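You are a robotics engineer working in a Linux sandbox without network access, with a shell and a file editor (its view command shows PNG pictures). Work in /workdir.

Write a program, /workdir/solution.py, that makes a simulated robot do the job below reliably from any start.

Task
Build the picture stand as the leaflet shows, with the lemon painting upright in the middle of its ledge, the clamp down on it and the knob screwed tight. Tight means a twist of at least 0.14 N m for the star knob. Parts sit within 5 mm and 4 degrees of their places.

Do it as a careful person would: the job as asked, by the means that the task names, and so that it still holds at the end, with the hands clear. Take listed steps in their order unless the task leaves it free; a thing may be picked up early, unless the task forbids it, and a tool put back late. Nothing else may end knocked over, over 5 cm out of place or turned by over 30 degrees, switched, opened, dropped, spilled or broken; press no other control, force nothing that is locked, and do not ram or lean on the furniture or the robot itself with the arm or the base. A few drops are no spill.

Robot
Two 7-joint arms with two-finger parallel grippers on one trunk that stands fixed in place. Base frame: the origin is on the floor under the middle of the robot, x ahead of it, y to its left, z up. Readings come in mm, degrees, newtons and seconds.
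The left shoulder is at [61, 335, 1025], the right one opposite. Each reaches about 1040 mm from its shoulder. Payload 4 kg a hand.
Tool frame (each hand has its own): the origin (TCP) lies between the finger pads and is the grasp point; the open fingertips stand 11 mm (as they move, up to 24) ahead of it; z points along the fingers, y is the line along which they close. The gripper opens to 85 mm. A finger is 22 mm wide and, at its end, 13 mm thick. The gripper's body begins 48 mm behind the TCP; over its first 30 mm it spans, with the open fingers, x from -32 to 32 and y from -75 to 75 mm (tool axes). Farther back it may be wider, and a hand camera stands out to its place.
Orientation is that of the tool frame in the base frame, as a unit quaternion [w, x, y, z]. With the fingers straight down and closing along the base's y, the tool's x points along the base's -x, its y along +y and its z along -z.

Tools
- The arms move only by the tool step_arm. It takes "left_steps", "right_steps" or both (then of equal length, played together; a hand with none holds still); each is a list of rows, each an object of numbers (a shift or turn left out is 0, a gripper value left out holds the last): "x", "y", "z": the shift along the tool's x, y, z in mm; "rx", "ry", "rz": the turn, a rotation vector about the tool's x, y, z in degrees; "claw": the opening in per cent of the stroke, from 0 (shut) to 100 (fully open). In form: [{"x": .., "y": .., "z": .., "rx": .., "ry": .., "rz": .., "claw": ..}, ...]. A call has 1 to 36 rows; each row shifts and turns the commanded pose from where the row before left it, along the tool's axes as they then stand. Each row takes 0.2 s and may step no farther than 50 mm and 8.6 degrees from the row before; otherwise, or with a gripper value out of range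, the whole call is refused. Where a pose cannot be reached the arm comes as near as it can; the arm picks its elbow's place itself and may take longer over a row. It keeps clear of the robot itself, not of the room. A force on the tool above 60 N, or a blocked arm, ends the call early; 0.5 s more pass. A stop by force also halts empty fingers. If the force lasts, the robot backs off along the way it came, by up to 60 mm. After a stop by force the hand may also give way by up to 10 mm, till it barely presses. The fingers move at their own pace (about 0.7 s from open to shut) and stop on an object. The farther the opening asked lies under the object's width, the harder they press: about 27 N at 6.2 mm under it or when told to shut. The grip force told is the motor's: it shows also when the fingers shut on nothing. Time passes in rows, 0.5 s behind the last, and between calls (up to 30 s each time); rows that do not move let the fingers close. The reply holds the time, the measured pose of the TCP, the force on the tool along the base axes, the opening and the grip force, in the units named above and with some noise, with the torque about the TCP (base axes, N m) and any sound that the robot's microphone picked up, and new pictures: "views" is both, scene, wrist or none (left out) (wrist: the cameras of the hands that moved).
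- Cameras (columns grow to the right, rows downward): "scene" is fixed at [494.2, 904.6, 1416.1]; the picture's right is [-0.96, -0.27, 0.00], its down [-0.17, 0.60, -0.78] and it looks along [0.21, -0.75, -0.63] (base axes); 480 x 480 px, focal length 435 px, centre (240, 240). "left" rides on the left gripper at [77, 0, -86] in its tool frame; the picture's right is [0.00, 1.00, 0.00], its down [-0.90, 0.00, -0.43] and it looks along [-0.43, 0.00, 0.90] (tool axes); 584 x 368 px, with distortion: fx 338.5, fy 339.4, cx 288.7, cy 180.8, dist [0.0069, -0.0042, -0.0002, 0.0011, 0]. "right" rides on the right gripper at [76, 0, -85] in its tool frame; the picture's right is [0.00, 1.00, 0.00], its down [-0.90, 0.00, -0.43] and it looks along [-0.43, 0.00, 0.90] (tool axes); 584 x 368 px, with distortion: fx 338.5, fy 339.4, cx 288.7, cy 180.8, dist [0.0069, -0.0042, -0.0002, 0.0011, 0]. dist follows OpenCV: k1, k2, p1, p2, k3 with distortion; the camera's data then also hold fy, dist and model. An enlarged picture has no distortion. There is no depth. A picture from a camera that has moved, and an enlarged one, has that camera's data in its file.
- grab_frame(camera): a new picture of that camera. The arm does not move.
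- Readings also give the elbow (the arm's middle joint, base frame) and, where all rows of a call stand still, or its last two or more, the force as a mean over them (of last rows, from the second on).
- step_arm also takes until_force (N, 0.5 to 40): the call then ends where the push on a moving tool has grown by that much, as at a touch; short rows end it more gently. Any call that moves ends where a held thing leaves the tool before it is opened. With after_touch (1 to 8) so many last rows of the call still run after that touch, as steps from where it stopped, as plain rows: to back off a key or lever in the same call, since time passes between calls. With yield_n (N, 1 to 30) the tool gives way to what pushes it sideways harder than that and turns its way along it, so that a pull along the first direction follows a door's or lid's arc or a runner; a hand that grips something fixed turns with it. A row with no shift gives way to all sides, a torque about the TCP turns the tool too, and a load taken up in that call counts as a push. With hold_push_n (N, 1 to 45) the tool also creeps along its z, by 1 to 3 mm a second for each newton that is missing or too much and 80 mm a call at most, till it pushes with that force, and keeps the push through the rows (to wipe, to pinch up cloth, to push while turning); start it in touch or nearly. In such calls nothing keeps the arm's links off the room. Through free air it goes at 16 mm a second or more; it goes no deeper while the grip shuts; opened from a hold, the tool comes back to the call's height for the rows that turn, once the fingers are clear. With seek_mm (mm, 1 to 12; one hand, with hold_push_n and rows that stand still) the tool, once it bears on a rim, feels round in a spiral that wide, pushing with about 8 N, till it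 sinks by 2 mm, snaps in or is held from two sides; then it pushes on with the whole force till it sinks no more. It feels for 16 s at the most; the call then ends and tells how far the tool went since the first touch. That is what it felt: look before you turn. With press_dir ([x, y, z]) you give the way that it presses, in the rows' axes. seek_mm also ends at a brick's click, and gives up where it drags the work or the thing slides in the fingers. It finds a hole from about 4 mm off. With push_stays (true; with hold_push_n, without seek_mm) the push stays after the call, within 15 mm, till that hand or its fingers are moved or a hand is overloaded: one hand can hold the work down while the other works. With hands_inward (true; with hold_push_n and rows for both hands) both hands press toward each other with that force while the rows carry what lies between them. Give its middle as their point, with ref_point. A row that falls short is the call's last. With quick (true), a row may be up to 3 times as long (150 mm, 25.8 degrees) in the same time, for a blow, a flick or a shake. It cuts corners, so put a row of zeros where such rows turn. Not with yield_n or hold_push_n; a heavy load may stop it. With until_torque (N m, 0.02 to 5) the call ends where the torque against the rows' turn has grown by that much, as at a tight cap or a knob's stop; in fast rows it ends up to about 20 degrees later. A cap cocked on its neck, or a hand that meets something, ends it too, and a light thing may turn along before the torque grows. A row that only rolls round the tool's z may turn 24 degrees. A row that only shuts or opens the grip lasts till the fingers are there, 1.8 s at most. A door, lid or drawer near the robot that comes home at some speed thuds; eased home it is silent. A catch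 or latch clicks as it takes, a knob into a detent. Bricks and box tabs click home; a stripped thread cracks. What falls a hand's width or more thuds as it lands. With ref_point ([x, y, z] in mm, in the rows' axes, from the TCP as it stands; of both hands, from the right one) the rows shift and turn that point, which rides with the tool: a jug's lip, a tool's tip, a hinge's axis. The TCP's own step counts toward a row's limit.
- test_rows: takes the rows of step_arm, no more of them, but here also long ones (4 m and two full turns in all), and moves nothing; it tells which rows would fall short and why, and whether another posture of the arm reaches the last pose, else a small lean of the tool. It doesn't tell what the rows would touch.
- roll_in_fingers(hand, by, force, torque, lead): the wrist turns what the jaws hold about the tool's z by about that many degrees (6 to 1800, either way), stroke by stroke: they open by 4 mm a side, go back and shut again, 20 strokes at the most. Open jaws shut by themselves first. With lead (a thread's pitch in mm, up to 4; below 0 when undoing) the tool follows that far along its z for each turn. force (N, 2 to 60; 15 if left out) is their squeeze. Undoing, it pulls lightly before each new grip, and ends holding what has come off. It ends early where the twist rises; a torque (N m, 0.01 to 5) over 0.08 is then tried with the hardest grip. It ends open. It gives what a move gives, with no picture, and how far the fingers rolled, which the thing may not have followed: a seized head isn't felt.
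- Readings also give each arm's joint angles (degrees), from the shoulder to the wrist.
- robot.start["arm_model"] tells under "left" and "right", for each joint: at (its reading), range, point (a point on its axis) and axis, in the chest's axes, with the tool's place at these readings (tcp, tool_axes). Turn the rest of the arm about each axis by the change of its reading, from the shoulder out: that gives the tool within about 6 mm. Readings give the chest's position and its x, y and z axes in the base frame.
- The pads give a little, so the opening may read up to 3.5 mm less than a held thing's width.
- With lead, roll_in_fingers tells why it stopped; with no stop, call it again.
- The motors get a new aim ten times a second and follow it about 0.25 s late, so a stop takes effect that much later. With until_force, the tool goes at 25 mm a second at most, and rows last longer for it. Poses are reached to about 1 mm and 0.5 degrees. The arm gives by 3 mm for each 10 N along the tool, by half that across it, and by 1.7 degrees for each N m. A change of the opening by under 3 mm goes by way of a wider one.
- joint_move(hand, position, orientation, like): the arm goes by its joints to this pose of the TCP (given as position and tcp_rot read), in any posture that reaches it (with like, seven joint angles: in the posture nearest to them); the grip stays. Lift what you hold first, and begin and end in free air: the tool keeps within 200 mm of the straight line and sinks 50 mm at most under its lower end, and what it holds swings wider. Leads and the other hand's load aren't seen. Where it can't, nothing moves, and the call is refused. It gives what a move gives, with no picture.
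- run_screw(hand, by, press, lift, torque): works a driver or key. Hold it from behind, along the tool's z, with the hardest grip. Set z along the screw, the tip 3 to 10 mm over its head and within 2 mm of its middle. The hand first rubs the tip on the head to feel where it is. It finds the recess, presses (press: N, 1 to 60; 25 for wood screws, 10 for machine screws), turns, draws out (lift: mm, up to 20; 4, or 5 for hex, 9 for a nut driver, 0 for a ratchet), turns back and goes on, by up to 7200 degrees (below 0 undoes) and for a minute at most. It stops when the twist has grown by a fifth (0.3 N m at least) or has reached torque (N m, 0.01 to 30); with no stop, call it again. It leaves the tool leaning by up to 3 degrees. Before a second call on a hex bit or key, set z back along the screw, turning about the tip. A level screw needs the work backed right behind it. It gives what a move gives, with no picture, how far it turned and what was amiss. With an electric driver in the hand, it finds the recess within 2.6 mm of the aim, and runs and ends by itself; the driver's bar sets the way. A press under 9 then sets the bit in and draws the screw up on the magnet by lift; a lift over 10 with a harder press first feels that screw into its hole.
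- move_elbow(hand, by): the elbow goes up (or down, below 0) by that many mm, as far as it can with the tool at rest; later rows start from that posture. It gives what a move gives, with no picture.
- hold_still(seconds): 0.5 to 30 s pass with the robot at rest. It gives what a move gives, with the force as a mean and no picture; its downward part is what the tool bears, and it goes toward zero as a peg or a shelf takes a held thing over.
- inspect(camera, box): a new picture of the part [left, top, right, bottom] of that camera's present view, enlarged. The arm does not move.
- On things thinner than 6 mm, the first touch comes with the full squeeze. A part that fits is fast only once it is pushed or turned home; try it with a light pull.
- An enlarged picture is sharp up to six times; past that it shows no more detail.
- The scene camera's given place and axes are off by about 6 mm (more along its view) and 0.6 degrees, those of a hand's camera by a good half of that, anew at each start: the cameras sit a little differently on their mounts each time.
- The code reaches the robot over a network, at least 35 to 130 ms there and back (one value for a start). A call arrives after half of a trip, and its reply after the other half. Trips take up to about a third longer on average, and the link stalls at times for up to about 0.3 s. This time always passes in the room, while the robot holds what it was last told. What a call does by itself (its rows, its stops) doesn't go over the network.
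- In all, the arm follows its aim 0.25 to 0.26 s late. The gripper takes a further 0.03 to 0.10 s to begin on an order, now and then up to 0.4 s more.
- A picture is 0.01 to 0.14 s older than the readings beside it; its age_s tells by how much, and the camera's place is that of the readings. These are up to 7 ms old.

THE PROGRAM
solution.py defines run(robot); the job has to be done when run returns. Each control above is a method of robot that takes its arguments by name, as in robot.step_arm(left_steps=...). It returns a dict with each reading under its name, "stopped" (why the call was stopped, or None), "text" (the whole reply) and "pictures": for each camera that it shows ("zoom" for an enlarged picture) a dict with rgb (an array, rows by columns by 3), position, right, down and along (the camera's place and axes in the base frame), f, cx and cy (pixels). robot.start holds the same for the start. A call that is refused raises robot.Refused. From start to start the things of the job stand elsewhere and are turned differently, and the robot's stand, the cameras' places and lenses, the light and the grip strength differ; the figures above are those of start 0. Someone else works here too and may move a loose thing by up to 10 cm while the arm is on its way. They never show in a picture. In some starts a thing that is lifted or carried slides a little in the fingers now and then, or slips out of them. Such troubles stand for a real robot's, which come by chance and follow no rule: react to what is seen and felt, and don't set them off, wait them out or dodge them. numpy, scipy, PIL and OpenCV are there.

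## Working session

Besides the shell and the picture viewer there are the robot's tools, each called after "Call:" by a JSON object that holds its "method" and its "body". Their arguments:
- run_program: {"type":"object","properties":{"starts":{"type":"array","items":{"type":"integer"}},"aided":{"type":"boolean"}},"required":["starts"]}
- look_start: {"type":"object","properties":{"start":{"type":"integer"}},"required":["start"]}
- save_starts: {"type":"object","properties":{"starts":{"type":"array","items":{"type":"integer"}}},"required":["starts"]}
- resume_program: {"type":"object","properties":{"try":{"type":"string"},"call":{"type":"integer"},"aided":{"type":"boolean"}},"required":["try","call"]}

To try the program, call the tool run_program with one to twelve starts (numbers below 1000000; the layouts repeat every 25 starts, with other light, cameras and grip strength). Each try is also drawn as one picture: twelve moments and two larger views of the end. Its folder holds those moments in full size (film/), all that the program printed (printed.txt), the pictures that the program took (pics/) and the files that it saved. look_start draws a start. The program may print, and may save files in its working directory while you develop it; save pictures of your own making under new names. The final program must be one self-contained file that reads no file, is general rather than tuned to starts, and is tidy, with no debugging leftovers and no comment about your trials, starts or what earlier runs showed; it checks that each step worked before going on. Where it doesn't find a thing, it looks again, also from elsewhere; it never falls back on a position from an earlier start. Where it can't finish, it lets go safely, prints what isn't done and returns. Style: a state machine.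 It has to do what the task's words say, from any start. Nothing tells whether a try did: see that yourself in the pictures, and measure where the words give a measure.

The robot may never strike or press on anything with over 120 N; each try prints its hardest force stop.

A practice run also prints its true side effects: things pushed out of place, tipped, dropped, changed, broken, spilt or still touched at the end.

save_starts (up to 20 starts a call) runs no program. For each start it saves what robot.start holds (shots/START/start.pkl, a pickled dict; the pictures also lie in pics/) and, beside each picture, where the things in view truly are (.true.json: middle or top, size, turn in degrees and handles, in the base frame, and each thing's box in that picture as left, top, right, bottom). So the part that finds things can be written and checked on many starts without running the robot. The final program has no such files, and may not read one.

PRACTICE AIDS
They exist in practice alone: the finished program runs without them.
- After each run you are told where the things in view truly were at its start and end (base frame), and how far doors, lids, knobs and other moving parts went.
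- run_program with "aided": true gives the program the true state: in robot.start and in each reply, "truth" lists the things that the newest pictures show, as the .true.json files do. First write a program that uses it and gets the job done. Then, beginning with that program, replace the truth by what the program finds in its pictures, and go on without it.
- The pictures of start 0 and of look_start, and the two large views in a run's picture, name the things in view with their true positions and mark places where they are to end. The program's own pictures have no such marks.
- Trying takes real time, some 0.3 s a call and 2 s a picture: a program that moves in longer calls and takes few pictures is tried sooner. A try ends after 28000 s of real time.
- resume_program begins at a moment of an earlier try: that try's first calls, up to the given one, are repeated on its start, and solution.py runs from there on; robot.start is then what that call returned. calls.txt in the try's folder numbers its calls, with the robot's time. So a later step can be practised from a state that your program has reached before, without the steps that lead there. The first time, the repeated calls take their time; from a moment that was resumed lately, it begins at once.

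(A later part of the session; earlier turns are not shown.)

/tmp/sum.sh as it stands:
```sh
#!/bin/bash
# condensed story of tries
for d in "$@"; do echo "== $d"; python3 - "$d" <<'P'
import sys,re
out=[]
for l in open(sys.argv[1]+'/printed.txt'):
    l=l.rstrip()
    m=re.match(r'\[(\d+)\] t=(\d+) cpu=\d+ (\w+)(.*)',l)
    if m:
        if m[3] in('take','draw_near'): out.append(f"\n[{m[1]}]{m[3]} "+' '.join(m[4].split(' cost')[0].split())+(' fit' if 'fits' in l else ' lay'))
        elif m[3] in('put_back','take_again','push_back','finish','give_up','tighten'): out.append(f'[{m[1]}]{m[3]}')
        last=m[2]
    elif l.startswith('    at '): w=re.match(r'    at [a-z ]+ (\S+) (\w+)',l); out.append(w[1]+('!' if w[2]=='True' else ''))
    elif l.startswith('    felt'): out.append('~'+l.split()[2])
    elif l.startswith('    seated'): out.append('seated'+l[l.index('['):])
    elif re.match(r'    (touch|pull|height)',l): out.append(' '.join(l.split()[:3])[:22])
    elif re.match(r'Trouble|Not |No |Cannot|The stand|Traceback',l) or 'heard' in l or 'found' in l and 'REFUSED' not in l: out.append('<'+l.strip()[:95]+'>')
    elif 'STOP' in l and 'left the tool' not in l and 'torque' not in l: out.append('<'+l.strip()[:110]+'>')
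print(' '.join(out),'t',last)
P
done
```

```bash
cd /workdir; cat dev/off.py /tmp/t24.py /tmp/t26.py /tmp/st.py /tmp/w1.py; cat dev/d_plan.py
```

```text
import pickle,time,sys,glob
def load_code(*parts):
    src=''.join(open(f).read() for p in parts for f in sorted(glob.glob(f'/workdir/dev/{p}_*.py')))
    return src
class FakeRobot:
    class Refused(Exception): pass
    def __init__(s,start): s.start=start
def load_survey(path):
    D=pickle.load(open(path,'rb')); c=Cell(FakeRobot(D['start']))
    pics=[Picture(l['data'],c.rig.arms[l['h']],l['position'],Boxes(**l['blockers'])) for l in D['log']]
    return c,pics
def tile(ims,cols,out='/tmp/m.png',scale=1.0):
    h=max(i.shape[0] for i in ims);w=max(i.shape[1] for i in ims)
    ims=[np.pad(i,((0,h-i.shape[0]),(0,w-i.shape[1]),(0,0))) for i in ims];ims+=[ims[0]*0]*(-len(ims)%cols)
    M=np.concatenate([np.concatenate(ims[i:i+cols],1) for i in range(0,len(ims),cols)])[...,::-1]
    cv2.imwrite(out,cv2.resize(M,None,fx=scale,fy=scale,interpolation=cv2.INTER_AREA))
def teleport(c):
    def travel(arm,q):
        T=arm.kin.forward(q)[0][0]; x,y,z,w=Rotation.from_matrix(T[:3,:3]).as_quat()
        c.rig.readings.update({arm.name+'_position':T[:3,3],arm.name+'_tcp_rot':[w,x,y,z],arm.name+'_joint angles':q}); arm.aim=T
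    c.travel=travel
def true_poses(things,table=740):
    out={};LIE=turn(EX,-90)
    for t in things:
        n=t['name'].split()[-1];x,y,z=t['centre'];F=frame((x,y,table),rot(EZ,t['yaw']))
        if n=='post': n='right post' if 'right post' not in out else 'left post'; out[n]=F@shift(0,-90.5,8)@LIE
        elif n=='mast': out[n]=F@shift(0,-145,7)@LIE
        elif n=='ledge': out[n]=F@shift(y=13.7)
        elif n=='clamp': out[n]=F@shift(0,-23,16.4)@LIE
        elif n=='painting': out[n]=F@shift(z=6); out['rest']=F
        elif n in('base','rail','knob','block'): out[n]=F
    return out
def layout(s):
    import json
    T={}
    for c in ['scene','left','right']:
        for t in json.load(open(f'/workdir/shots/{s}/pics/000_{c}.true.json'))['things']: T[(t['name'],tuple(t['centre']))]=t
    P=true_poses(sorted(T.values(),key=lambda t:t['centre'][1]))
    if 'block' not in P: P['block']=frame({3:(745,-395,740),5:(695,-295,740)}[s],rot(EZ,-90))
    return P
def surveyed(s):
    import os
    c,pics=load_survey(f'/workdir/runs/009_start{s}/log.pkl'); f=f'/tmp/mounts9_{s}.pkl'
    if not os.path.exists(f): calibrate(c.arms,pics); pickle.dump([a.mount for a in c.arms],open(f,'wb'))
    for a,m in zip(c.arms,pickle.load(open(f,'rb'))): a.mount=m
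    return c,pics
def known(s):
    import os
    c=Cell(FakeRobot(pickle.load(open(f'/workdir/shots/{s}/start.pkl','rb')))); f=f'/tmp/room9_{s}.pkl'
    if not os.path.exists(f):
        d,pics=surveyed(s)
        for a in d.arms: a.table_colour=table_colour([p for p in pics if p.arm is a],740)
        survey_room(d.room,pics); pickle.dump(vars(d.room),open(f,'wb'))
    vars(c.room).update(pickle.load(open(f,'rb'))); c.room.clutter=0
    for n,T in layout(s).items(): c.parts[n].pose=T
    c.parts['block'].pose=frame((c.room.front+209,c.room.wall+280,740)); c.parts['knob'].pose=c.parts['knob'].pose@turn(EZ,30)
    return c
def synthetic(seed):
    """a known layout with its parts drawn anew"""
    rng=np.random.default_rng(seed); c=known(seed%12); P=c.parts; bx,by=P['block'].pose[:2,3]; U_=rng.uniform
    spec={'painting':(lambda:(bx+U_(100,215),by+U_(5,165),U_(-125,-55))),'ledge':(lambda:(bx+U_(-165,-95),by+U_(-45,85),rng.choice([-90,90])+U_(-15,20))),
          'clamp':(lambda:(bx+U_(-65,210),by+U_(-95,360),U_(-180,180))),'knob':(lambda:(bx+U_(-175,35),by+U_(-105,235),U_(-180,180)))}
    old={n:p.pose for n,p in P.items()}
    def jitter(n,d,a):
        m=apply(old[n],P[n].shape.middle)*(1,1,0); return shift(*(m+np.r_[U_(-d,d,2),0]))@turn(EZ,U_(-a,a))@shift(*-m)@old[n]
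    for attempt in range(200):
        for n in P:
            if n!='block': P[n].pose=None
        for n in ('base','painting','ledge','mast','right post','left post','rail','clamp','knob'):
            for k in range(100):
                if n in spec:
                    x,y,yaw=spec[n](); T=true_poses([dict(name=n,centre=(x,y,0),yaw=yaw)])[n]
                else: T=jitter(n,30,180 if n=='rail' else 12)
                boxes=P[n].shape.boxes
                if n=='painting': boxes=Boxes.join([boxes,P['rest'].shape.boxes.at(inv(IN_REST))])
                b=boxes.at(T[None]); ob=c.obstacles(); ob=ob.some(ob.centre[:,2]>TABLE_HEIGHT)
                if gap(b,ob,60.)[0]>(50 if n=='painting' else 30 if n in spec else 17) and boxes.at(T).corners()[:,0].min()>c.room.front+15: break
            else: break
            P[n].pose=T
            if n=='painting': P['rest'].pose=T@inv(IN_REST)
        else: return c
exec(open('/workdir/dev/off.py').read()); exec(load_code(*'abcdefghijkl'))
np.set_printoptions(precision=0,suppress=True,linewidth=190)
for s in map(int,sys.argv[1:]):
    c=known(s) if s<100 else synthetic(s); P=c.parts; pl=Planner(c); t=time.time()
    site,awk=pl.choose_site(); out=[f'{time.time()-t:.0f}s']
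    def relay(p):
        t0=time.time(); q=pl.relay(p,site)
        if q is None: out.append(f'[{p.name} NO RELAY]'); return False
        if q.purpose=='draw':
            d=inv(p.pose)@q.way[-1]; c.drawn=c.drawn@d; P['rest'].pose=q.way[-1]@inv(IN_REST)
            ang=difference(q.take_path[5]@inv(q.grasp),p.pose)[1]
            out.append(f'[DRAW {q.arm.name[0]}{q.cost:.0f} tip {ang:.0f} by {q.way[-1][:2,3]-p.pose[:2,3]} {heading(d):.0f} grasp {q.grasp[:3,3]} {time.time()-t0:.0f}s]'); p.pose=q.way[-1]; return True
        p.pose=q.way[-1]; out.append(f'[{p.name}->{q.arm.name[0]}{q.cost:.0f} {p.pose[:2,3]}]'); return True
    for p in awk: relay(p)
    q=pl.move(P['base'],P['base'].pose,[(way_down(site),0)]); out.append('base '+('----' if q is None else f'{q.arm.name[0]}{q.cost:.0f}'))
    P['base'].pose=site
    for n in ORDER:
        p=P[n]
        for k in range(3):
            q=pl.fitting(p,p.pose)
            if q or not relay(p): break
        out.append(f'{n[:5]} '+('----' if q is None else f'{q.arm.name[0]}{q.cost:.0f}'))
        p.pose=site@BEAM@p.seat; p.fitted=True
    if not close_to(c.drawn,np.eye(4),46,27.5):
        q=pl.pushing_back(P['rest']); out.append('PUSH '+('----' if q is None else f'{q.arm.name[0]}{q.cost:.0f} left {difference(q.way[-1],P["rest"].pose@inv(c.drawn))}'))
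    print('==',s,site[:2,3],round(heading(site)),*out,round(time.time()-t),flush=True)
import sys,glob; sys.path.insert(0,'/tmp')
from st import *
def why2(b,name):
    c=b.cell; p=b.parts[name]
    for arm in c.arms:
        sp=Space(arm.kin,c.obstacles(p),TRUNK)
        for grip in p.grips:
            al=np.arange(len(grip.cost)); paths=taking(p.pose,grip.poses)
            wrist = paths[..., :3, 3] - arm.kin.hand * paths[..., :3, 2]; st=(np.linalg.norm(wrist - arm.kin.shoulder, axis=-1) / (arm.kin.upper + arm.kin.fore)).max(1)
            take=Choices(sp,grip.poses,grip.width,[(partial(taking,p.pose),0.)],al,min(85,grip.width+7))
            print(arm.name,grip.width,len(al),'reach',desc(grip,np.flatnonzero(st<0.988)),'\n   free',desc(grip,set(take.grasp)))
            if len(take.grasp): print('   tracks',desc(grip,take.tracks(take.grasp)))
b=state('/workdir/runs/026_start27/s_choose_move_428.pkl'); print({n:(p.pose[:3,3].round(),round(heading(p.pose))) for n,p in b.parts.items() if n in('base','clamp','rest','block','knob')}); why2(b,'clamp'); print(b.planner.can_take(b.parts['clamp']))
# load a pickled state offline
exec(open('/workdir/dev/off.py').read()); exec(load_code(*'abcdefghijklmnop')); exec(open('/workdir/dev/y_dev.py').read())
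import pickle
class U(pickle.Unpickler):
    def find_class(s,m,n):
        if n in globals() and not m.startswith(('numpy','scipy','builtins','functools')): return globals()[n]
        return super().find_class(m,n)
def state(path):
    (b,name),n=U(open(path,'rb')).load(); fresh=make_parts()
    for k,q in b.parts.items():
        for a in ('grips','shape','rests','layings','twins','lookalikes','seat','entry'): setattr(q,a,getattr(fresh[k],a))
    vars(b).setdefault('moves',Counter()); vars(b.cell).setdefault('touched',None)
    return b
from collections import Counter
def desc(grip,gs): return dict(Counter(tuple(int(v) for v in np.round(grip.poses[g][:3,2]*10))+(int(np.sign(np.round(grip.poses[g][2,0],2))),) for g in gs))
def why(b,name):
    c=b.cell; pl=b.planner; p=b.parts[name]
    for arm in c.arms:
        sp=Space(arm.kin,c.obstacles(p),TRUNK)
        for grip in p.grips:
            al=np.arange(len(grip.cost))
            take=Choices(sp,grip.poses,grip.width,takings(p,p.pose),al,grip.width+14); put=Choices(sp,grip.poses,grip.width,[(partial(putting,w),0) for w,_ in pl.ways_in(p)],al,grip.width+14)
            both=np.intersect1d(take.grasp,put.grasp)
            print(arm.name,grip.width,len(al),'\n take',desc(grip,set(take.grasp)),'\n put',desc(grip,set(put.grasp)),'\n both',desc(grip,both))
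            if len(both): print(' tracks put',desc(grip,put.tracks(both)),'take',desc(grip,take.tracks(both)))
exec(open('/tmp/st.py').read())
def why(b,name,pose=None):
    c=b.cell; pl=b.planner; p=b.parts[name]; pose=p.pose if pose is None else pose
    for arm in c.arms:
        sp=Space(arm.kin,c.obstacles(p),TRUNK)
        for grip in p.grips:
            al=np.arange(len(grip.cost))
            take=Choices(sp,grip.poses,grip.width,[(partial(taking,pose),0.0)],al,grip.width+14); put=Choices(sp,grip.poses,grip.width,[(partial(putting,w),0) for w,_ in pl.ways_in(p)],al,grip.width+14)
            both=np.intersect1d(take.grasp,put.grasp)
            print(arm.name,grip.width,len(al),'\n take',desc(grip,set(take.grasp)),'\n put',desc(grip,set(put.grasp)),'\n both',desc(grip,both))
            pt=put.tracks(np.unique(put.grasp)); print(' all put tracks',desc(grip,pt), min([v[0] for v in pt.values()],default=None))
            if len(both): print(' tracks put',desc(grip,put.tracks(both)),'take',desc(grip,take.tracks(both)))
# ---------------------------------------------------------- motion planning

SWIVELS = np.arange(-90.0, 91.0, 15.0)
JOINT_COST = np.array([1.0, 1.0, 0.7, 0.8, 0.6, 0.7, 0.45])


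class Space:
    """Where one arm may go among fixed obstacles, with a given opening and load.

    The brink is the least x that the tool should keep to.
    """

    def __init__(self, kin, obstacles, robot, opening=85.0, load=None):
        self.kin, self.obstacles, self.robot = kin, obstacles, robot
        self.hand = hand_boxes(opening)
        self.tool = self.hand if load is None else Boxes.join([self.hand, load])
        self.above_table = obstacles.some(obstacles.centre[:, 2] > TABLE_HEIGHT)
        self.brink = -np.inf

    def clearance(self, q, cap=40.0, with_tool=True):
        """Room in mm; the links and the rest of the robot get an extra margin."""
        q = np.atleast_2d(q)
        if len(q) > 300:
            return np.concatenate([self.clearance(q[i:i + 300], cap, with_tool) for i in range(0, len(q), 300)])
        T, points = self.kin.forward(q)
        limbs, tool = limb_boxes(self.kin, points), self.tool.at(T)
        outer = Boxes(limbs.centre[:, :4], limbs.axes[:, :4], limbs.half[:4], limbs.radius[:4])
        room = gap(Boxes.join([tool] * with_tool + [limbs.grown(8.0)]), self.obstacles, cap)
        room = np.minimum(room, gap(Boxes.join([tool, outer]), self.robot, cap + 15.0) - 15.0)
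        room = np.minimum(room, 0.4 * (T[:, 0, 3] - self.brink))
        shoulder, upper = points[:, 1:2], points[:, 3:4] - points[:, 1:2]
        along = np.clip(((tool.centre - shoulder) * upper).sum(2, keepdims=True) / self.kin.upper ** 2, -0.7, 1)
        own = np.linalg.norm(tool.centre - shoulder - along * upper, axis=2)
        return np.minimum(room, (own - np.linalg.norm(self.tool.half, axis=1) - 70.0).min(1))

    def within_reach(self, poses):
        wrist = poses[:, :3, 3] - self.kin.hand * poses[:, :3, 2]
        return np.linalg.norm(wrist - self.kin.shoulder, axis=1) < self.kin.upper + self.kin.fore - 5.0

    def postures(self, poses, margin=6.0):
        """All postures for poses (n, 4, 4) as (index of the pose, joints, swivel, flip)."""
        index, swivel, flip = (g.ravel() for g in np.meshgrid(np.arange(len(poses)), SWIVELS, (1.0, -1.0)))
        ok = self.within_reach(poses)[index]
        index, swivel, flip = index[ok], swivel[ok], flip[ok]
        q = self.kin.inverse(poses[index], swivel, flip) if len(index) else np.zeros((0, 7))
        ok = self.kin.margin(q) > margin
        return index[ok], q[ok], swivel[ok], flip[ok]

    def follow(self, q, poses):
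        """Joint tracks (n, m, 7) along poses (n, m, 4, 4) with least joint motion; nan if lost."""
        q, track = q.copy(), []
        for k in range(poses.shape[1]):
            for _ in range(3):
                T = self.kin.forward(q)[0]
                w = Rotation.from_matrix(poses[:, k, :3, :3] @ T[:, :3, :3].transpose(0, 2, 1)).as_rotvec()
                e = np.concatenate([poses[:, k, :3, 3] - T[:, :3, 3], 300.0 * w], 1)
                J = self.kin.jacobian(q)
                Jt = J.transpose(0, 2, 1)
                q = q + np.degrees(Jt @ np.linalg.solve(J @ Jt + 25.0 * np.eye(6), e[..., None]))[..., 0]
            track.append(np.where(np.linalg.norm(e, axis=1, keepdims=True) < 2.0, q, np.nan))
        return np.stack(track, 1)

    def tracks(self, paths, near=None):
        """For each tool path (n, m, 4, 4) that the arm can follow: (its index, a cost, the joint track).

        Near holds a posture for each path that its track should stay close to.
        """
        if not len(paths):
            return []
        index, q, swivel, _ = self.postures(paths[:, 0], 8.0)
        if not len(q):
            return []
        track = np.concatenate([q[:, None], self.follow(q, paths[index, 1:])], 1)
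        margin = self.kin.margin(track).min(1)
        cost = np.maximum(25.0 - margin, 0.0) + 0.12 * np.abs(swivel)
        cost += 0.3 * np.maximum(20.0 - np.abs(track[..., 5]).min(1), 0.0)
        cost += 0.1 * np.abs(np.diff(track, axis=1)).max(2).sum(1)
        if near is not None:
            cost += 0.12 * np.linalg.norm((q - near[index]) * JOINT_COST, axis=1)
        found = []
        for i in np.unique(index[margin > 6.0]):
            rows = np.flatnonzero((index == i) & (margin > 6.0))
            for row in rows[np.argsort(cost[rows])][:8]:
                room = self.clearance(track[row, ::2], 30.0, False).min()
                if room > 8.0 and self.clearance(q[row], 10.0)[0] > 6.0:
                    found.append((i, cost[row] + 0.5 * (30.0 - room), track[row]))
                    if room > 25.0:
                        break
        return found

    def segment_free(self, a, b, need):
        steps = max(2, int(np.abs(b - a) @ (0.5, 0.5, 0.4, 0.4, 0.25, 0.25, 0.15)) + 2)
        q = np.linspace(a, b, steps)
        return all((self.clearance(part, 30.0) >= need(part)).all()
                   for part in (q[::4], q[2::4], q[1::2]) if len(part))

    def room_needed(self, start, goal, room=22.0):
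        """The room to ask for at postures on a way; it grows from what the way's ends have."""
        ends = np.array([start, goal])
        have = np.minimum(self.clearance(ends) - 1.5, room)
        return lambda q: np.minimum((have + 0.6 * np.abs(q[:, None] - ends).max(2)).min(1), room)

    def arches(self, start, goal, point, rng, count=900):
        """Joint paths that take a point of the tool along arches over the straight line, and that point's places."""
        t = np.linspace(0.0, 1.0, int(np.clip(np.abs(goal - start).max() / 40.0 + 3.5, 4, 7)))[:, None]
        t_warped = t ** np.exp(rng.uniform(-0.5, 0.5, (count, 1, 1)))
        bulge = np.sin(np.pi * t).clip(0.0) ** 0.6 * rng.uniform(0.0, 1.0, (count, 1, 1))
        a, b = self.kin.forward(np.array([start, goal]))[0][:, :3] @ np.r_[point, 1.0]
        places = a + t * (b - a) + bulge * rng.uniform((-200.0, -200.0, -80.0), (120.0, 200.0, 320.0), (count, 1, 3))
        q = (start + t_warped * (goal - start) + 25.0 * bulge * rng.normal(size=(count, 1, 7))).reshape(-1, 7)
        for _ in range(8):
            T, points, axes = self.kin.forward(q, True)
            reached = T[:, :3] @ np.r_[point, 1.0]
            Jt = np.cross(axes, reached[:, None] - points[:, :7])
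            miss = (places.reshape(-1, 3) - reached)[..., None]
            q = q + np.degrees(Jt @ np.linalg.solve(Jt.transpose(0, 2, 1) @ Jt + 1e4 * np.eye(3), miss))[..., 0]
        q = q.reshape(count, -1, 7)
        ok = self.kin.margin(q[:, 1:-1]).min(1) > 5.0
        return q[ok], reached.reshape(count, -1, 3)[ok]

    def carrying(self, start, goal, point, risk, rng):
        """Joint waypoints that carry the point by a short way of little risk, or None."""
        need = self.room_needed(start, goal)
        paths, places = self.arches(start, goal, point, rng)
        cost = (np.linalg.norm(np.diff(places, axis=1), axis=2) * risk(places[:, 1:], places[:, :-1])).sum(1)
        cost += 2.0 * np.linalg.norm(np.diff(paths, axis=1) * JOINT_COST, axis=2).sum(1)
        paths = paths[np.argsort(cost)]
        for batch in np.split(paths, np.arange(40, len(paths), 40)) if len(paths) else ():
            q = np.concatenate([batch[:, 1:-1], (batch[:, 1:] + batch[:, :-1]) / 2], 1).reshape(-1, 7)
            for path in batch[(self.clearance(q, 30.0) >= need(q)).reshape(len(batch), -1).all(1)]:
                if all(self.segment_free(a, b, need) for a, b in zip(path, path[1:])):
                    return [*path[1:-1], goal]
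        return None

    def route(self, start, goal, rng, straight=True):
        """A list of joint waypoints from start to goal, or None."""
        need = self.room_needed(start, goal)
        if straight and self.segment_free(start, goal, need):
            return [goal]
        path = self.detour(start, goal, rng, need) or self.grow_trees(start, goal, rng, need)
        if path is None or len(path) == 3:
            return path and path[1:]
        i, short = 0, []
        while i < len(path) - 1:
            i = next(j for j in range(len(path) - 1, i, -1)
                     if j == i + 1 or self.segment_free(path[i], path[j], need))
            short.append(path[i])
        return short

    def detour(self, start, goal, rng, need):
        spread = np.array([25.0, 25.0, 25.0, 25.0, 25.0, 25.0, 20.0]) * rng.uniform(0.3, 1.5, (400, 1))
        via = start + rng.uniform(0.0, 1.0, (400, 1)) * (goal - start) + spread * rng.normal(size=(400, 7))
        via = via[self.kin.margin(via) > 5.0]
        via = via[self.clearance(via) >= 35.0]
        cost = sum(np.linalg.norm((via - q) * JOINT_COST, axis=1) for q in (start, goal))
        for q in via[np.argsort(cost)[:40]]:
            if self.segment_free(start, q, need) and self.segment_free(q, goal, need):
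                return [start, q, goal]
        return None

    def grow_trees(self, start, goal, rng, need):
        trees = [([start], [-1]), ([goal], [-1])]
        low = np.maximum(np.minimum(start, goal) - 70.0, self.kin.low + 5.0)
        high = np.minimum(np.maximum(start, goal) + 70.0, self.kin.high - 5.0)

        def extend(tree, target):
            i = int(np.argmin(np.linalg.norm((np.array(tree[0]) - target) * JOINT_COST, axis=1)))
            d = target - tree[0][i]
            q = tree[0][i] + d * min(1.0, 25.0 / (np.linalg.norm(d * JOINT_COST) + 1e-9))
            if not self.segment_free(tree[0][i], q, need):
                return None
            tree[0].append(q)
            tree[1].append(i)
            return q

        def branch(tree):
            i = len(tree[0]) - 1
            while i >= 0:
                yield tree[0][i]
                i = tree[1][i]

        for k in range(1200):
            q = extend(trees[k % 2], rng.uniform(low, high))
            while q is not None:
                reached = extend(trees[1 - k % 2], q)
                if reached is None:
                    break
                if np.allclose(reached, q):
                    return list(branch(trees[0]))[::-1] + list(branch(trees[1]))[1:]
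        return None

    def legs(self, a, b):
        """Cuts a joint segment till the tool stays near the straight line on each leg."""
        p = self.kin.forward(np.linspace(a, b, 13))[0][:, :3, 3]
        astray = np.linalg.norm(p - np.linspace(p[0], p[-1], 13), axis=1).max()
        if astray < 110.0 and p[:, 2].min() > min(p[0, 2], p[-1, 2]) - 25.0:
            return [b]
        middle = (a + b) / 2
        return self.legs(a, middle) + self.legs(middle, b)
```

```bash
cd /workdir; export OPENBLAS_NUM_THREADS=1; ls runs/026_start27 | head -30; python3 /tmp/t26.py 2>&1 | cut -c1-400; /tmp/sum.sh runs/026_start27 | cut -c1-600
```

```text
c172_leftpost_0.jpg
calls.txt
f184_leftpost_0.jpg
f184_leftpost_1.jpg
f184_leftpost_2.jpg
film
film.png
m106_0.jpg
m106_1.jpg
m106_2.jpg
m112_0.jpg
m112_1.jpg
m132_0.jpg
m141_0.jpg
m141_1.jpg
m141_2.jpg
m150_0.jpg
m150_1.jpg
m150_2.jpg
m150_3.jpg
m150_4.jpg
m158_0.jpg
m158_1.jpg
m158_2.jpg
m164_0.jpg
m164_1.jpg
m198_0.jpg
m208_0.jpg
m208_1.jpg
m208_2.jpg
{'base': (array([612.,  52., 740.]), -90), 'clamp': (array([ 881., -118.,  756.]), -107), 'knob': (array([ 684., -161.,  740.]), 27), 'rest': (array([ 797., -234.,  740.]), -114), 'block': (array([ 695., -245.,  740.]), 0)}
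left 50.0 630 reach {(0, 5, 9, 1): 10, (0, 5, 9, -1): 10, (0, 3, 10, 1): 16, (0, 3, 10, -1): 16, (0, 0, 10, 0): 34, (0, 7, 7, 1): 4, (0, 7, 7, -1): 4, (0, -3, 10, -1): 2, (0, -3, 10, 1): 2} 
   free {(0, 7, 7, 1): 4, (0, 7, 7, -1): 4}
   tracks {}
left 32.9 238 reach {} 
   free {}
left 54.0 250 reach {} 
   free {}
right 50.0 630 reach {(0, 5, 9, 1): 10, (0, 5, 9, -1): 10, (0, 3, 10, 1): 16, (0, 3, 10, -1): 16, (0, 0, 10, 0): 34, (0, -3, 10, -1): 16, (0, -3, 10, 1): 16, (0, 7, 7, 1): 4, (0, 7, 7, -1): 4} 
   free {(0, 7, 7, 1): 4, (0, 7, 7, -1): 4}
   tracks {}
right 32.9 238 reach {(-9, 0, 5, 1): 2, (-9, 0, 5, -1): 2} 
   free {}
right 54.0 250 reach {} 
   free {}
False
== runs/026_start27

[32]take base right lay 
[64]take mast left fit 20.1 4.7 0.7! seated[3.  0.9] 
[112]take right post left fit 20.0 4.4 0.5! seated[1. 1.] 
[164]take left post left fit <Trouble: the left post is no longer where it was> <[184] found left post [573. 344. 748.] up [ 0. -1. -0.]> 
[184]take left post left fit 26.0! ~16.6 3.9 -0.0! seated[0.4 0.8] 
[232]take ledge right lay 
[262]take ledge right fit 243.1 4.3 0.3! seated[0.7 0.1] 
[307]take rail left fit 106.6 27.5 25.7 11.4 3.3 0.7 seated[2.6 0.4] 
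[363]draw_near painting right lay 
[389]take painting right fit 3.9 0.4! seated[1.1 1.3] <No way to go on with the clamp> [428]give_up <Not done: fitting the clamp, fitting the knob, tightening the knob> t 776
```

```bash
cd /workdir; python3 tab.py | cut -c1-330; cat dev/b_kin.py dev/c_boxes.py
```

```text
--- 0 [0.2, -0.0, 1024.8] [439.5, 135.3, 1105.4] [429.0, -165.3, 1073.9] [ 494.2  904.6 1416.1]
clamp [712, -145, 769] 10; ledge [595, -270, 758] -88; block [695, -295, 749] -90; painting [870, -208, 826] -115; mast [672, 232, 747] -92; post [661, 292, 748] -95; post [606, 347, 748] -92; base [713, 56, 766] -11; knob [601, -101, 761] 94; rail [642, 502, 749] -27
[('stand base', [272.0, 205.0, 52.0]), ('long mast', [28.0, 14.0, 290.0]), ('side post', [20.0, 16.0, 181.0]), ('side post', [20.0, 16.0, 181.0]), ('canvas ledge', [220.0, 61.0, 36.0]), ('top rail', [220.0, 28.0, 18.0]), ('lemon painting', [200.0, 17.0, 160.0]), ('canvas clamp', [50.0, 62.0, 59.0]), ('star knob', [27.0, 30.0, 43
--- 1 [-0.1, 0.1, 1024.8] [444.1, 118.7, 1037.8] [477.7, -259.3, 1007.9] [ 348.2  820.2 1471. ]
clamp [695, -134, 769] -34; ledge [596, -228, 758] -84; block [695, -245, 749] -90; painting [828, -186, 826] -87; mast [695, 286, 747] -85; rest [828, -186, 751] -87; post [640, 341, 748] -88; post [637, 435, 748] -101; base [690, 91, 766] -26; knob [713, -346, 761] 102; rail [638, 534, 749] -4
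[('stand base', [272.0, 205.0, 52.0]), ('long mast', [28.0, 14.0, 290.0]), ('side post', [20.0, 16.0, 181.0]), ('side post', [20.0, 16.0, 181.0]), ('canvas ledge', [220.0, 61.0, 36.0]), ('top rail', [220.0, 28.0, 18.0]), ('lemon painting', [200.0, 17.0, 160.0]), ('canvas clamp', [50.0, 62.0, 59.0]), ('star knob', [27.0, 30.0, 43
--- 2 [-0.0, -0.2, 1024.8] [522.4, 149.5, 1035.5] [433.3, -153.0, 1071.7] [  76.8  955.4 1671.8]
clamp [903, -125, 769] -107; ledge [545, -230, 758] 91; block [695, -245, 749] -90; painting [795, -235, 826] -88; mast [671, 261, 747] -92; post [708, 357, 748] -88; post [629, 416, 748] -86; base [672, 65, 766] 166; knob [685, -161, 761] -3; rail [653, 488, 749] -3
[('stand base', [272.0, 205.0, 52.0]), ('long mast', [28.0, 14.0, 290.0]), ('side post', [20.0, 16.0, 181.0]), ('side post', [20.0, 16.0, 181.0]), ('canvas ledge', [220.0, 61.0, 36.0]), ('top rail', [220.0, 28.0, 18.0]), ('lemon painting', [200.0, 17.0, 160.0]), ('canvas clamp', [50.0, 62.0, 59.0]), ('star knob', [27.0, 30.0, 43
--- 3 [0.0, 0.2, 1024.8] [373.4, 47.0, 1032.7] [427.0, -336.5, 1073.3] [ 334.2  399.6 1708.3]
clamp [724, -273, 769] -95; ledge [607, -433, 758] 99; painting [952, -272, 826] -85; mast [702, 117, 747] -82; post [660, 188, 748] -96; post [662, 245, 748] -97; base [693, -74, 766] -167; knob [575, -243, 761] -48; rail [808, 357, 749] 154
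--- 4 [0.1, 0.1, 1024.9] [514.0, 176.1, 1040.4] [502.9, -205.1, 1022.2] [ 379.6  849.8 1562.7]
clamp [708, -125, 769] -50; ledge [581, -263, 758] -94; block [695, -245, 749] -90; painting [880, -168, 826] -92; mast [649, 295, 747] -93; post [592, 350, 748] -94; post [638, 396, 748] -91; base [636, 96, 766] -99; knob [621, -104, 761] 137; rail [680, 544, 749] -71
--- 5 [0.0, 0.1, 1024.6] [517.3, 167.1, 1040.6] [417.4, -193.5, 1089.4] [ 134.4  927.7 1655.8]
clamp [822, -14, 769] -82; ledge [575, -283, 758] 91; painting [907, -229, 826] -57; mast [676, 203, 747] -90; post [670, 248, 748] -89; post [663, 293, 748] -90; base [657, 0, 766] -90; knob [523, -64, 761] 6; rail [712, 391, 749] -154
--- 6 [-0.0, 0.1, 1024.6] [438.0, 140.3, 1089.7] [488.6, -237.9, 1002.7] [-175.  1129.6 1967.7]
clamp [743, -130, 769] -154; ledge [627, -272, 758] -97; block [745, -245, 749] -90; painting [897, -216, 826] -78; mast [711, 275, 747] -97; post [670, 354, 748] -87; post [703, 394, 748] -90; base [738, 118, 766] 0; knob [723, -349, 761] 115; rail [708, 488, 749] -24
--- 7 [-0.1, -0.1, 1024.6] [431.4, 159.2, 1082.4] [438.7, -137.4, 1045.6] [ 396.2  934.6 1472.3]
clamp [675, -68, 769] 164; ledge [572, -116, 758] -90; block [695, -195, 749] -90; painting [840, -158, 826] -123; mast [719, 322, 747] -95; post [662, 382, 748] -92; post [736, 471, 748] -122; base [727, 139, 766] -175; knob [727, -292, 761] 158; rail [808, 595, 749] 6
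--- 8 [0.0, 0.0, 1024.8] [419.4, 188.2, 1092.9] [422.5, -181.6, 1083.3] [ 450.5  593.  1688.4]
clamp [635, -382, 769] -116; ledge [533, -236, 758] 94; block [695, -295, 749] -90; painting [894, -154, 826] -103; mast [672, 244, 747] -91; post [615, 306, 748] -92; post [620, 380, 748] -89; base [661, 98, 766] -178; knob [619, -176, 761] 124; rail [698, 492, 749] 179
--- 9 [0.1, -0.1, 1024.8] [489.9, 235.3, 1029.4] [494.6, -225.6, 1018.4] [ 568.7  946.9 1464.9]
clamp [779, -335, 769] 171; ledge [598, -170, 758] 93; block [745, -245, 749] -90; painting [883, -190, 826] -59; mast [731, 273, 747] -89; post [674, 339, 748] -104; post [662, 412, 748] -92; base [732, 110, 766] 9; knob [722, -127, 761] -115; rail [720, 538, 749] -48
--- 10 [-0.2, 0.0, 1024.9] [498.9, 215.4, 1023.4] [429.8, -163.6, 1083.1] [ 258.6  774.5 1501.5]
clamp [806, 63, 769] 39; ledge [573, -278, 758] -79; block [695, -295, 749] -90; painting [811, -231, 826] -85; mast [690, 250, 747] -90; post [646, 303, 748] -96; post [640, 353, 748] -88; base [628, 52, 766] -92; knob [588, -129, 761] 154; rail [641, 487, 749] -136
--- 11 [-0.2, -0.1, 1024.8] [531.6, 112.2, 1025.0] [505.7, -370.9, 1012.1] [ 109.8 1287.7 1955.9]
clamp [813, -440, 769] -46; ledge [573, -370, 758] 111; block [695, -395, 749] -90; painting [841, -236, 826] -82; mast [664, 112, 747] -99; rest [841, -236, 751] -82; post [729, 207, 748] -87; post [672, 287, 748] -65; base [649, -91, 766] -92; knob [688, -313, 761] 151; rail [700, 379, 749] -2
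# -------------------------------------------------------------- kinematics

def spin(angle, about_z):
    c, s = np.cos(angle), np.sin(angle)
    R = np.zeros(angle.shape + (3, 3))
    i, j, k = (0, 1, 2) if about_z else (2, 0, 1)
    R[..., i, i] = R[..., j, j] = c
    R[..., j, i], R[..., i, j], R[..., k, k] = s, -s, 1.0
    return R


def euler_zyz(R, sign):
    b = sign * np.arccos(np.clip(R[:, 2, 2], -1, 1))
    a = np.arctan2(sign * R[:, 1, 2], sign * R[:, 0, 2])
    c = np.arctan2(sign * R[:, 2, 1], -sign * R[:, 2, 0])
    return a, b, c


class Kinematics:
    """A z-y-z-y-z-y-z arm; its spare freedom is the elbow's swivel angle."""

    def __init__(self, model, chest):
        T, points, axes = np.eye(4), [], []
        for p, a, at in zip(model["point"], model["axis"], model["at"]):
            points.append(apply(T, p))
            axes.append(T[:3, :3] @ unit(a))
            R = rot(unit(a), -at)
            T = T @ frame(np.array(p) - R @ p, R)
        points = np.array(points + [apply(T, model["tcp"])]) + chest
        self.root, self.links = points[0], np.diff(points, axis=0)
        self.sign = np.array([np.sign(a[1] + a[2]) for a in axes])
        self.tool = np.round(T[:3, :3] @ np.array(model["tool_axes"]).T)
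        self.low, self.high = np.array(model["range"], float).T
        self.shoulder = np.array([*points[0, :2], points[1, 2]])
        self.upper, self.fore, self.hand = np.diff(points[[1, 3, 5, 7], 2])

    def forward(self, q, with_axes=False):
        """Tool poses (n, 4, 4) and joint points (n, 8, 3) for joint angles (n, 7)."""
        th = np.radians(np.atleast_2d(q)) * self.sign
        R = np.eye(3)
        points, axes = [np.tile(self.root, (len(th), 1))], []
        for i in range(7):
            R = R @ spin(th[:, i], i % 2 == 0)
            axes.append(R[:, :, 2 - i % 2] * self.sign[i])
            points.append(points[-1] + R @ self.links[i])
        T = np.tile(np.eye(4), (len(th), 1, 1))
        T[:, :3, :3], T[:, :3, 3] = R @ self.tool, points[-1]
        points = np.stack(points, 1)
        return (T, points, np.stack(axes, 1)) if with_axes else (T, points)

    def swivel_axes(self, wrist):
        u = unit(wrist - self.shoulder)
        up = unit(EZ - u * u[:, 2:])
        return u, up, np.cross(u, up)

    def swivel(self, q):
        points = self.forward(q)[1]
        _, up, side = self.swivel_axes(points[:, 5])
        e = points[:, 3] - self.shoulder
        return np.degrees(np.arctan2((e * side).sum(1), (e * up).sum(1)))

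    def inverse(self, T, swivel, flip):
        """Joint angles for poses (n, 4, 4), swivels and wrist flips; nan where out of reach."""
        psi = np.radians(swivel)[:, None]
        R = T[:, :3, :3] @ self.tool.T
        aim = T[:, :3, 3].copy()
        for _ in range(3):
            wrist = aim - self.hand * R[:, :, 2]
            d = np.linalg.norm(wrist - self.shoulder, axis=1, keepdims=True)
            d = np.clip(d, 150.0, self.upper + self.fore - 0.5)
            u, up, side = self.swivel_axes(wrist)
            a = (d * d + self.upper ** 2 - self.fore ** 2) / (2 * d)
            elbow = a * u + np.sqrt(self.upper ** 2 - a * a) * (np.cos(psi) * up + np.sin(psi) * side)
            z3, z5 = unit(elbow), unit(d * u - elbow)
            y = unit(np.cross(z3, z5))
            R3 = np.stack([np.cross(y, z3), y, z3], 2)
            bend = np.arccos(np.clip((z3 * z5).sum(1), -1, 1))
            R4 = R3 @ spin(bend, False)
            th = np.stack([*euler_zyz(R3, 1.0), bend,
                           *euler_zyz(R4.transpose(0, 2, 1) @ R, flip)], 1)
            q = np.degrees(th) * self.sign
            miss = T[:, :3, 3] - self.forward(q)[0][:, :3, 3]
            aim += miss
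        q[np.linalg.norm(miss, axis=1) > 3.0] = np.nan
        return q

    def margin(self, q):
        """Degrees to the nearest joint limit; a nearly straight elbow counts as one."""
        low = self.low + np.array([0, 0, 0, 12, 0, 0, 0])
        return np.nan_to_num(np.minimum(q - low, self.high - q).min(-1), nan=-99.0)

    def jacobian(self, q):
        T, points, axes = self.forward(q, True)
        lever = np.cross(axes, T[:, None, :3, 3] - points[:, :7])
        return np.concatenate([lever, axes * 300.0], 2).transpose(0, 2, 1)


# ------------------------------------------------------------------ solids

class Boxes:
    """Oriented boxes with rounded margins; centres and axes may carry a batch axis."""

    def __init__(self, centre, axes, half, radius):
        self.centre, self.axes, self.half, self.radius = centre, axes, half, radius

    @staticmethod
    def of(spans, radius=0.0):
        """From rows (x0, x1, y0, y1, z0, z1)."""
        s = np.array(spans, float).reshape(-1, 3, 2)
        return Boxes(s.mean(2), np.tile(np.eye(3), (len(s), 1, 1)),
                     np.abs(s[..., 1] - s[..., 0]) / 2, np.zeros(len(s)) + radius)

    @staticmethod
    def join(groups):
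        groups = list(groups) or [Boxes.of([])]
        return Boxes(np.concatenate([g.centre for g in groups], -2),
                     np.concatenate([g.axes for g in groups], -3),
                     np.concatenate([g.half for g in groups]),
                     np.concatenate([g.radius for g in groups]))

    def at(self, T):
        R = T[..., None, :3, :3]
        centre = (R @ self.centre[..., None])[..., 0] + T[..., None, :3, 3]
        return Boxes(centre, R @ self.axes, self.half, self.radius)

    def grown(self, by):
        return Boxes(self.centre, self.axes, self.half, self.radius + by)

    def some(self, which):
        return Boxes(self.centre[which], self.axes[which], self.half[which], self.radius[which])

    def item(self, i):
        return Boxes(self.centre[i], self.axes[i], self.half, self.radius)

    def corners(self):
        signs = np.array(list(itertools.product((-1, 1), repeat=3)))
        local = signs * self.half[:, None]
        return (self.centre[:, None] + local @ self.axes.transpose(0, 2, 1)).reshape(-1, 3)


def gap(moving, fixed, cap=40.0):
    """Least distance, up to cap, from each batch item of moving to the fixed boxes."""
    n = len(moving.centre)
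    out = np.full(n, cap)
    if not len(fixed.half) or not n:
        return out
    if n > 600:
        return np.concatenate([gap(moving.item(slice(i, i + 600)), fixed, cap) for i in range(0, n, 600)])
    to_local = fixed.axes.transpose(1, 0, 2).reshape(3, -1)
    local = (moving.centre @ to_local).reshape(n, -1, len(fixed.half), 3)
    local -= np.einsum("bi,bij->bj", fixed.centre, fixed.axes)
    outside = np.maximum(np.abs(local) - fixed.half, 0.0)
    reach = np.linalg.norm(moving.half, axis=1) + moving.radius + cap
    i, a, b = np.nonzero((outside ** 2).sum(-1) < (reach[:, None] + fixed.radius) ** 2)
    if not len(i):
        return out
    t, ha, hb = local[i, a, b], moving.half[a], fixed.half[b]
    A = moving.axes[i, a].transpose(0, 2, 1) @ fixed.axes[b]
    near = np.clip(t, -hb, hb)
    for _ in range(3):
        own = t + np.einsum("ki,kij->kj", np.clip(np.einsum("kij,kj->ki", A, near - t), -ha, ha), A)
        near = np.clip(own, -hb, hb)
    eye = np.broadcast_to(np.eye(3), A.shape)
    crossed = np.cross(A[:, :, None], eye[:, None]).reshape(-1, 9, 3)
    axes = np.concatenate([A, eye, crossed, (own - near)[:, None]], 1)
    size = np.linalg.norm(axes, axis=2)
    apart = (np.abs(axes @ t[..., None]) - np.abs(axes) @ hb[..., None]
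             - np.abs(axes @ A.transpose(0, 2, 1)) @ ha[..., None])[..., 0]
    apart = np.where(size > 1e-3, apart / np.maximum(size, 1e-3), -1e3).max(1)
    np.minimum.at(out, i, apart - moving.radius[a] - fixed.radius[b])
    return out


def hidden(eye, points, boxes, shrink=0.0):
    """Which points the boxes hide from the eye."""
    if not len(boxes.half) or not len(points):
        return np.zeros(len(points), bool)
    half = boxes.half + boxes.radius[:, None] * 0.9 - shrink
    o = np.einsum("bi,bij->bj", eye - boxes.centre, boxes.axes)
    d = ((points - eye) @ boxes.axes.transpose(1, 0, 2).reshape(3, -1)).reshape(len(points), -1, 3)
    d = 1.0 / np.where(np.abs(d) < 1e-9, 1e-9, d)
    t0, t1 = (-half - o) * d, (half - o) * d
    enter, leave = np.minimum(t0, t1).max(2), np.maximum(t0, t1).min(2)
    return ((enter < leave) & (enter > 0) & (enter < 1)).any(1)


def fingertip(opening):
    """How far the fingertips stand ahead of the TCP."""
    return 24.0 - 57.0 * (1.0 - np.sqrt(1.0 - ((opening / 2.0 - 6.0) / 57.0) ** 2))


def finger_boxes(opening):
    h, t = opening / 2.0, fingertip(opening)
    return Boxes.of([(x0, x1, s * y0, s * y1, z0, z1) for s in (1, -1)
                     for x0, x1, y0, y1, z0, z1 in ((-11, 11, h, h + 13, t - 38, t),
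                                                    (-15, 15, h, h + 31, t - 58, t - 37),
                                                    (-20, 20, 58, 76, -60, -32))])


def knuckle_boxes(opening):
    """The links that slant from the middle of the palm out to the fingers."""
    link, slant = Boxes.of([(-12, 12, -6, 6, 0, 57)]), np.degrees(np.arcsin((opening / 2.0 - 6.0) / 57.0))
    return Boxes.join([link.at(shift(0.0, 13.5 * s, -78.0) @ turn(EX, -slant * s)) for s in (1, -1)])


PALM = Boxes.of([(-20, 20, -76, 76, -92, -56), (-20, 20, -40, 40, -60, -46),
                 (-56, -30, -18, 18, -120, -80), (58, 100, -17, 17, -122, -80),
                 (30, 82, -50, 50, -167, -140)])
WRIST = Boxes.of([(-12, 12, -12, 12, -240, -122)], 25.0)
TRUNK = Boxes.of([(-170, 170, -430, 430, 600, 760), (-130, -20, -45, 45, 700, 1900)])


def hand_boxes(opening):
    return Boxes.join([finger_boxes(opening), PALM, WRIST])


def limb_boxes(kin, points):
    """Capsules for forearm, elbow, wrist, wrist link, upper arm and base column."""
    ends = ((3, 5), (3, 3), (5, 5), (5, 6), (1, 3), (0, 1))
    a, b = (points[:, [e[k] for e in ends]] for k in (0, 1))
    b[:, 3] = (a[:, 3] + b[:, 3]) / 2
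    axes = np.zeros(a.shape + (3,))
    axes[..., 2] = z = unit(b - a + 1e-6 * EZ)
    axes[..., 0] = x = unit(np.cross(z, (0.36, 0.48, 0.8)))
    axes[..., 1] = np.cross(z, x)
    half = np.array([kin.fore, 0, 0, 84.0, kin.upper, 130.0])[:, None] * EZ / 2
    return Boxes((a + b) / 2, axes, half, np.array([48.0, 66.0, 58.0, 44.0, 54.0, 54.0]))
```

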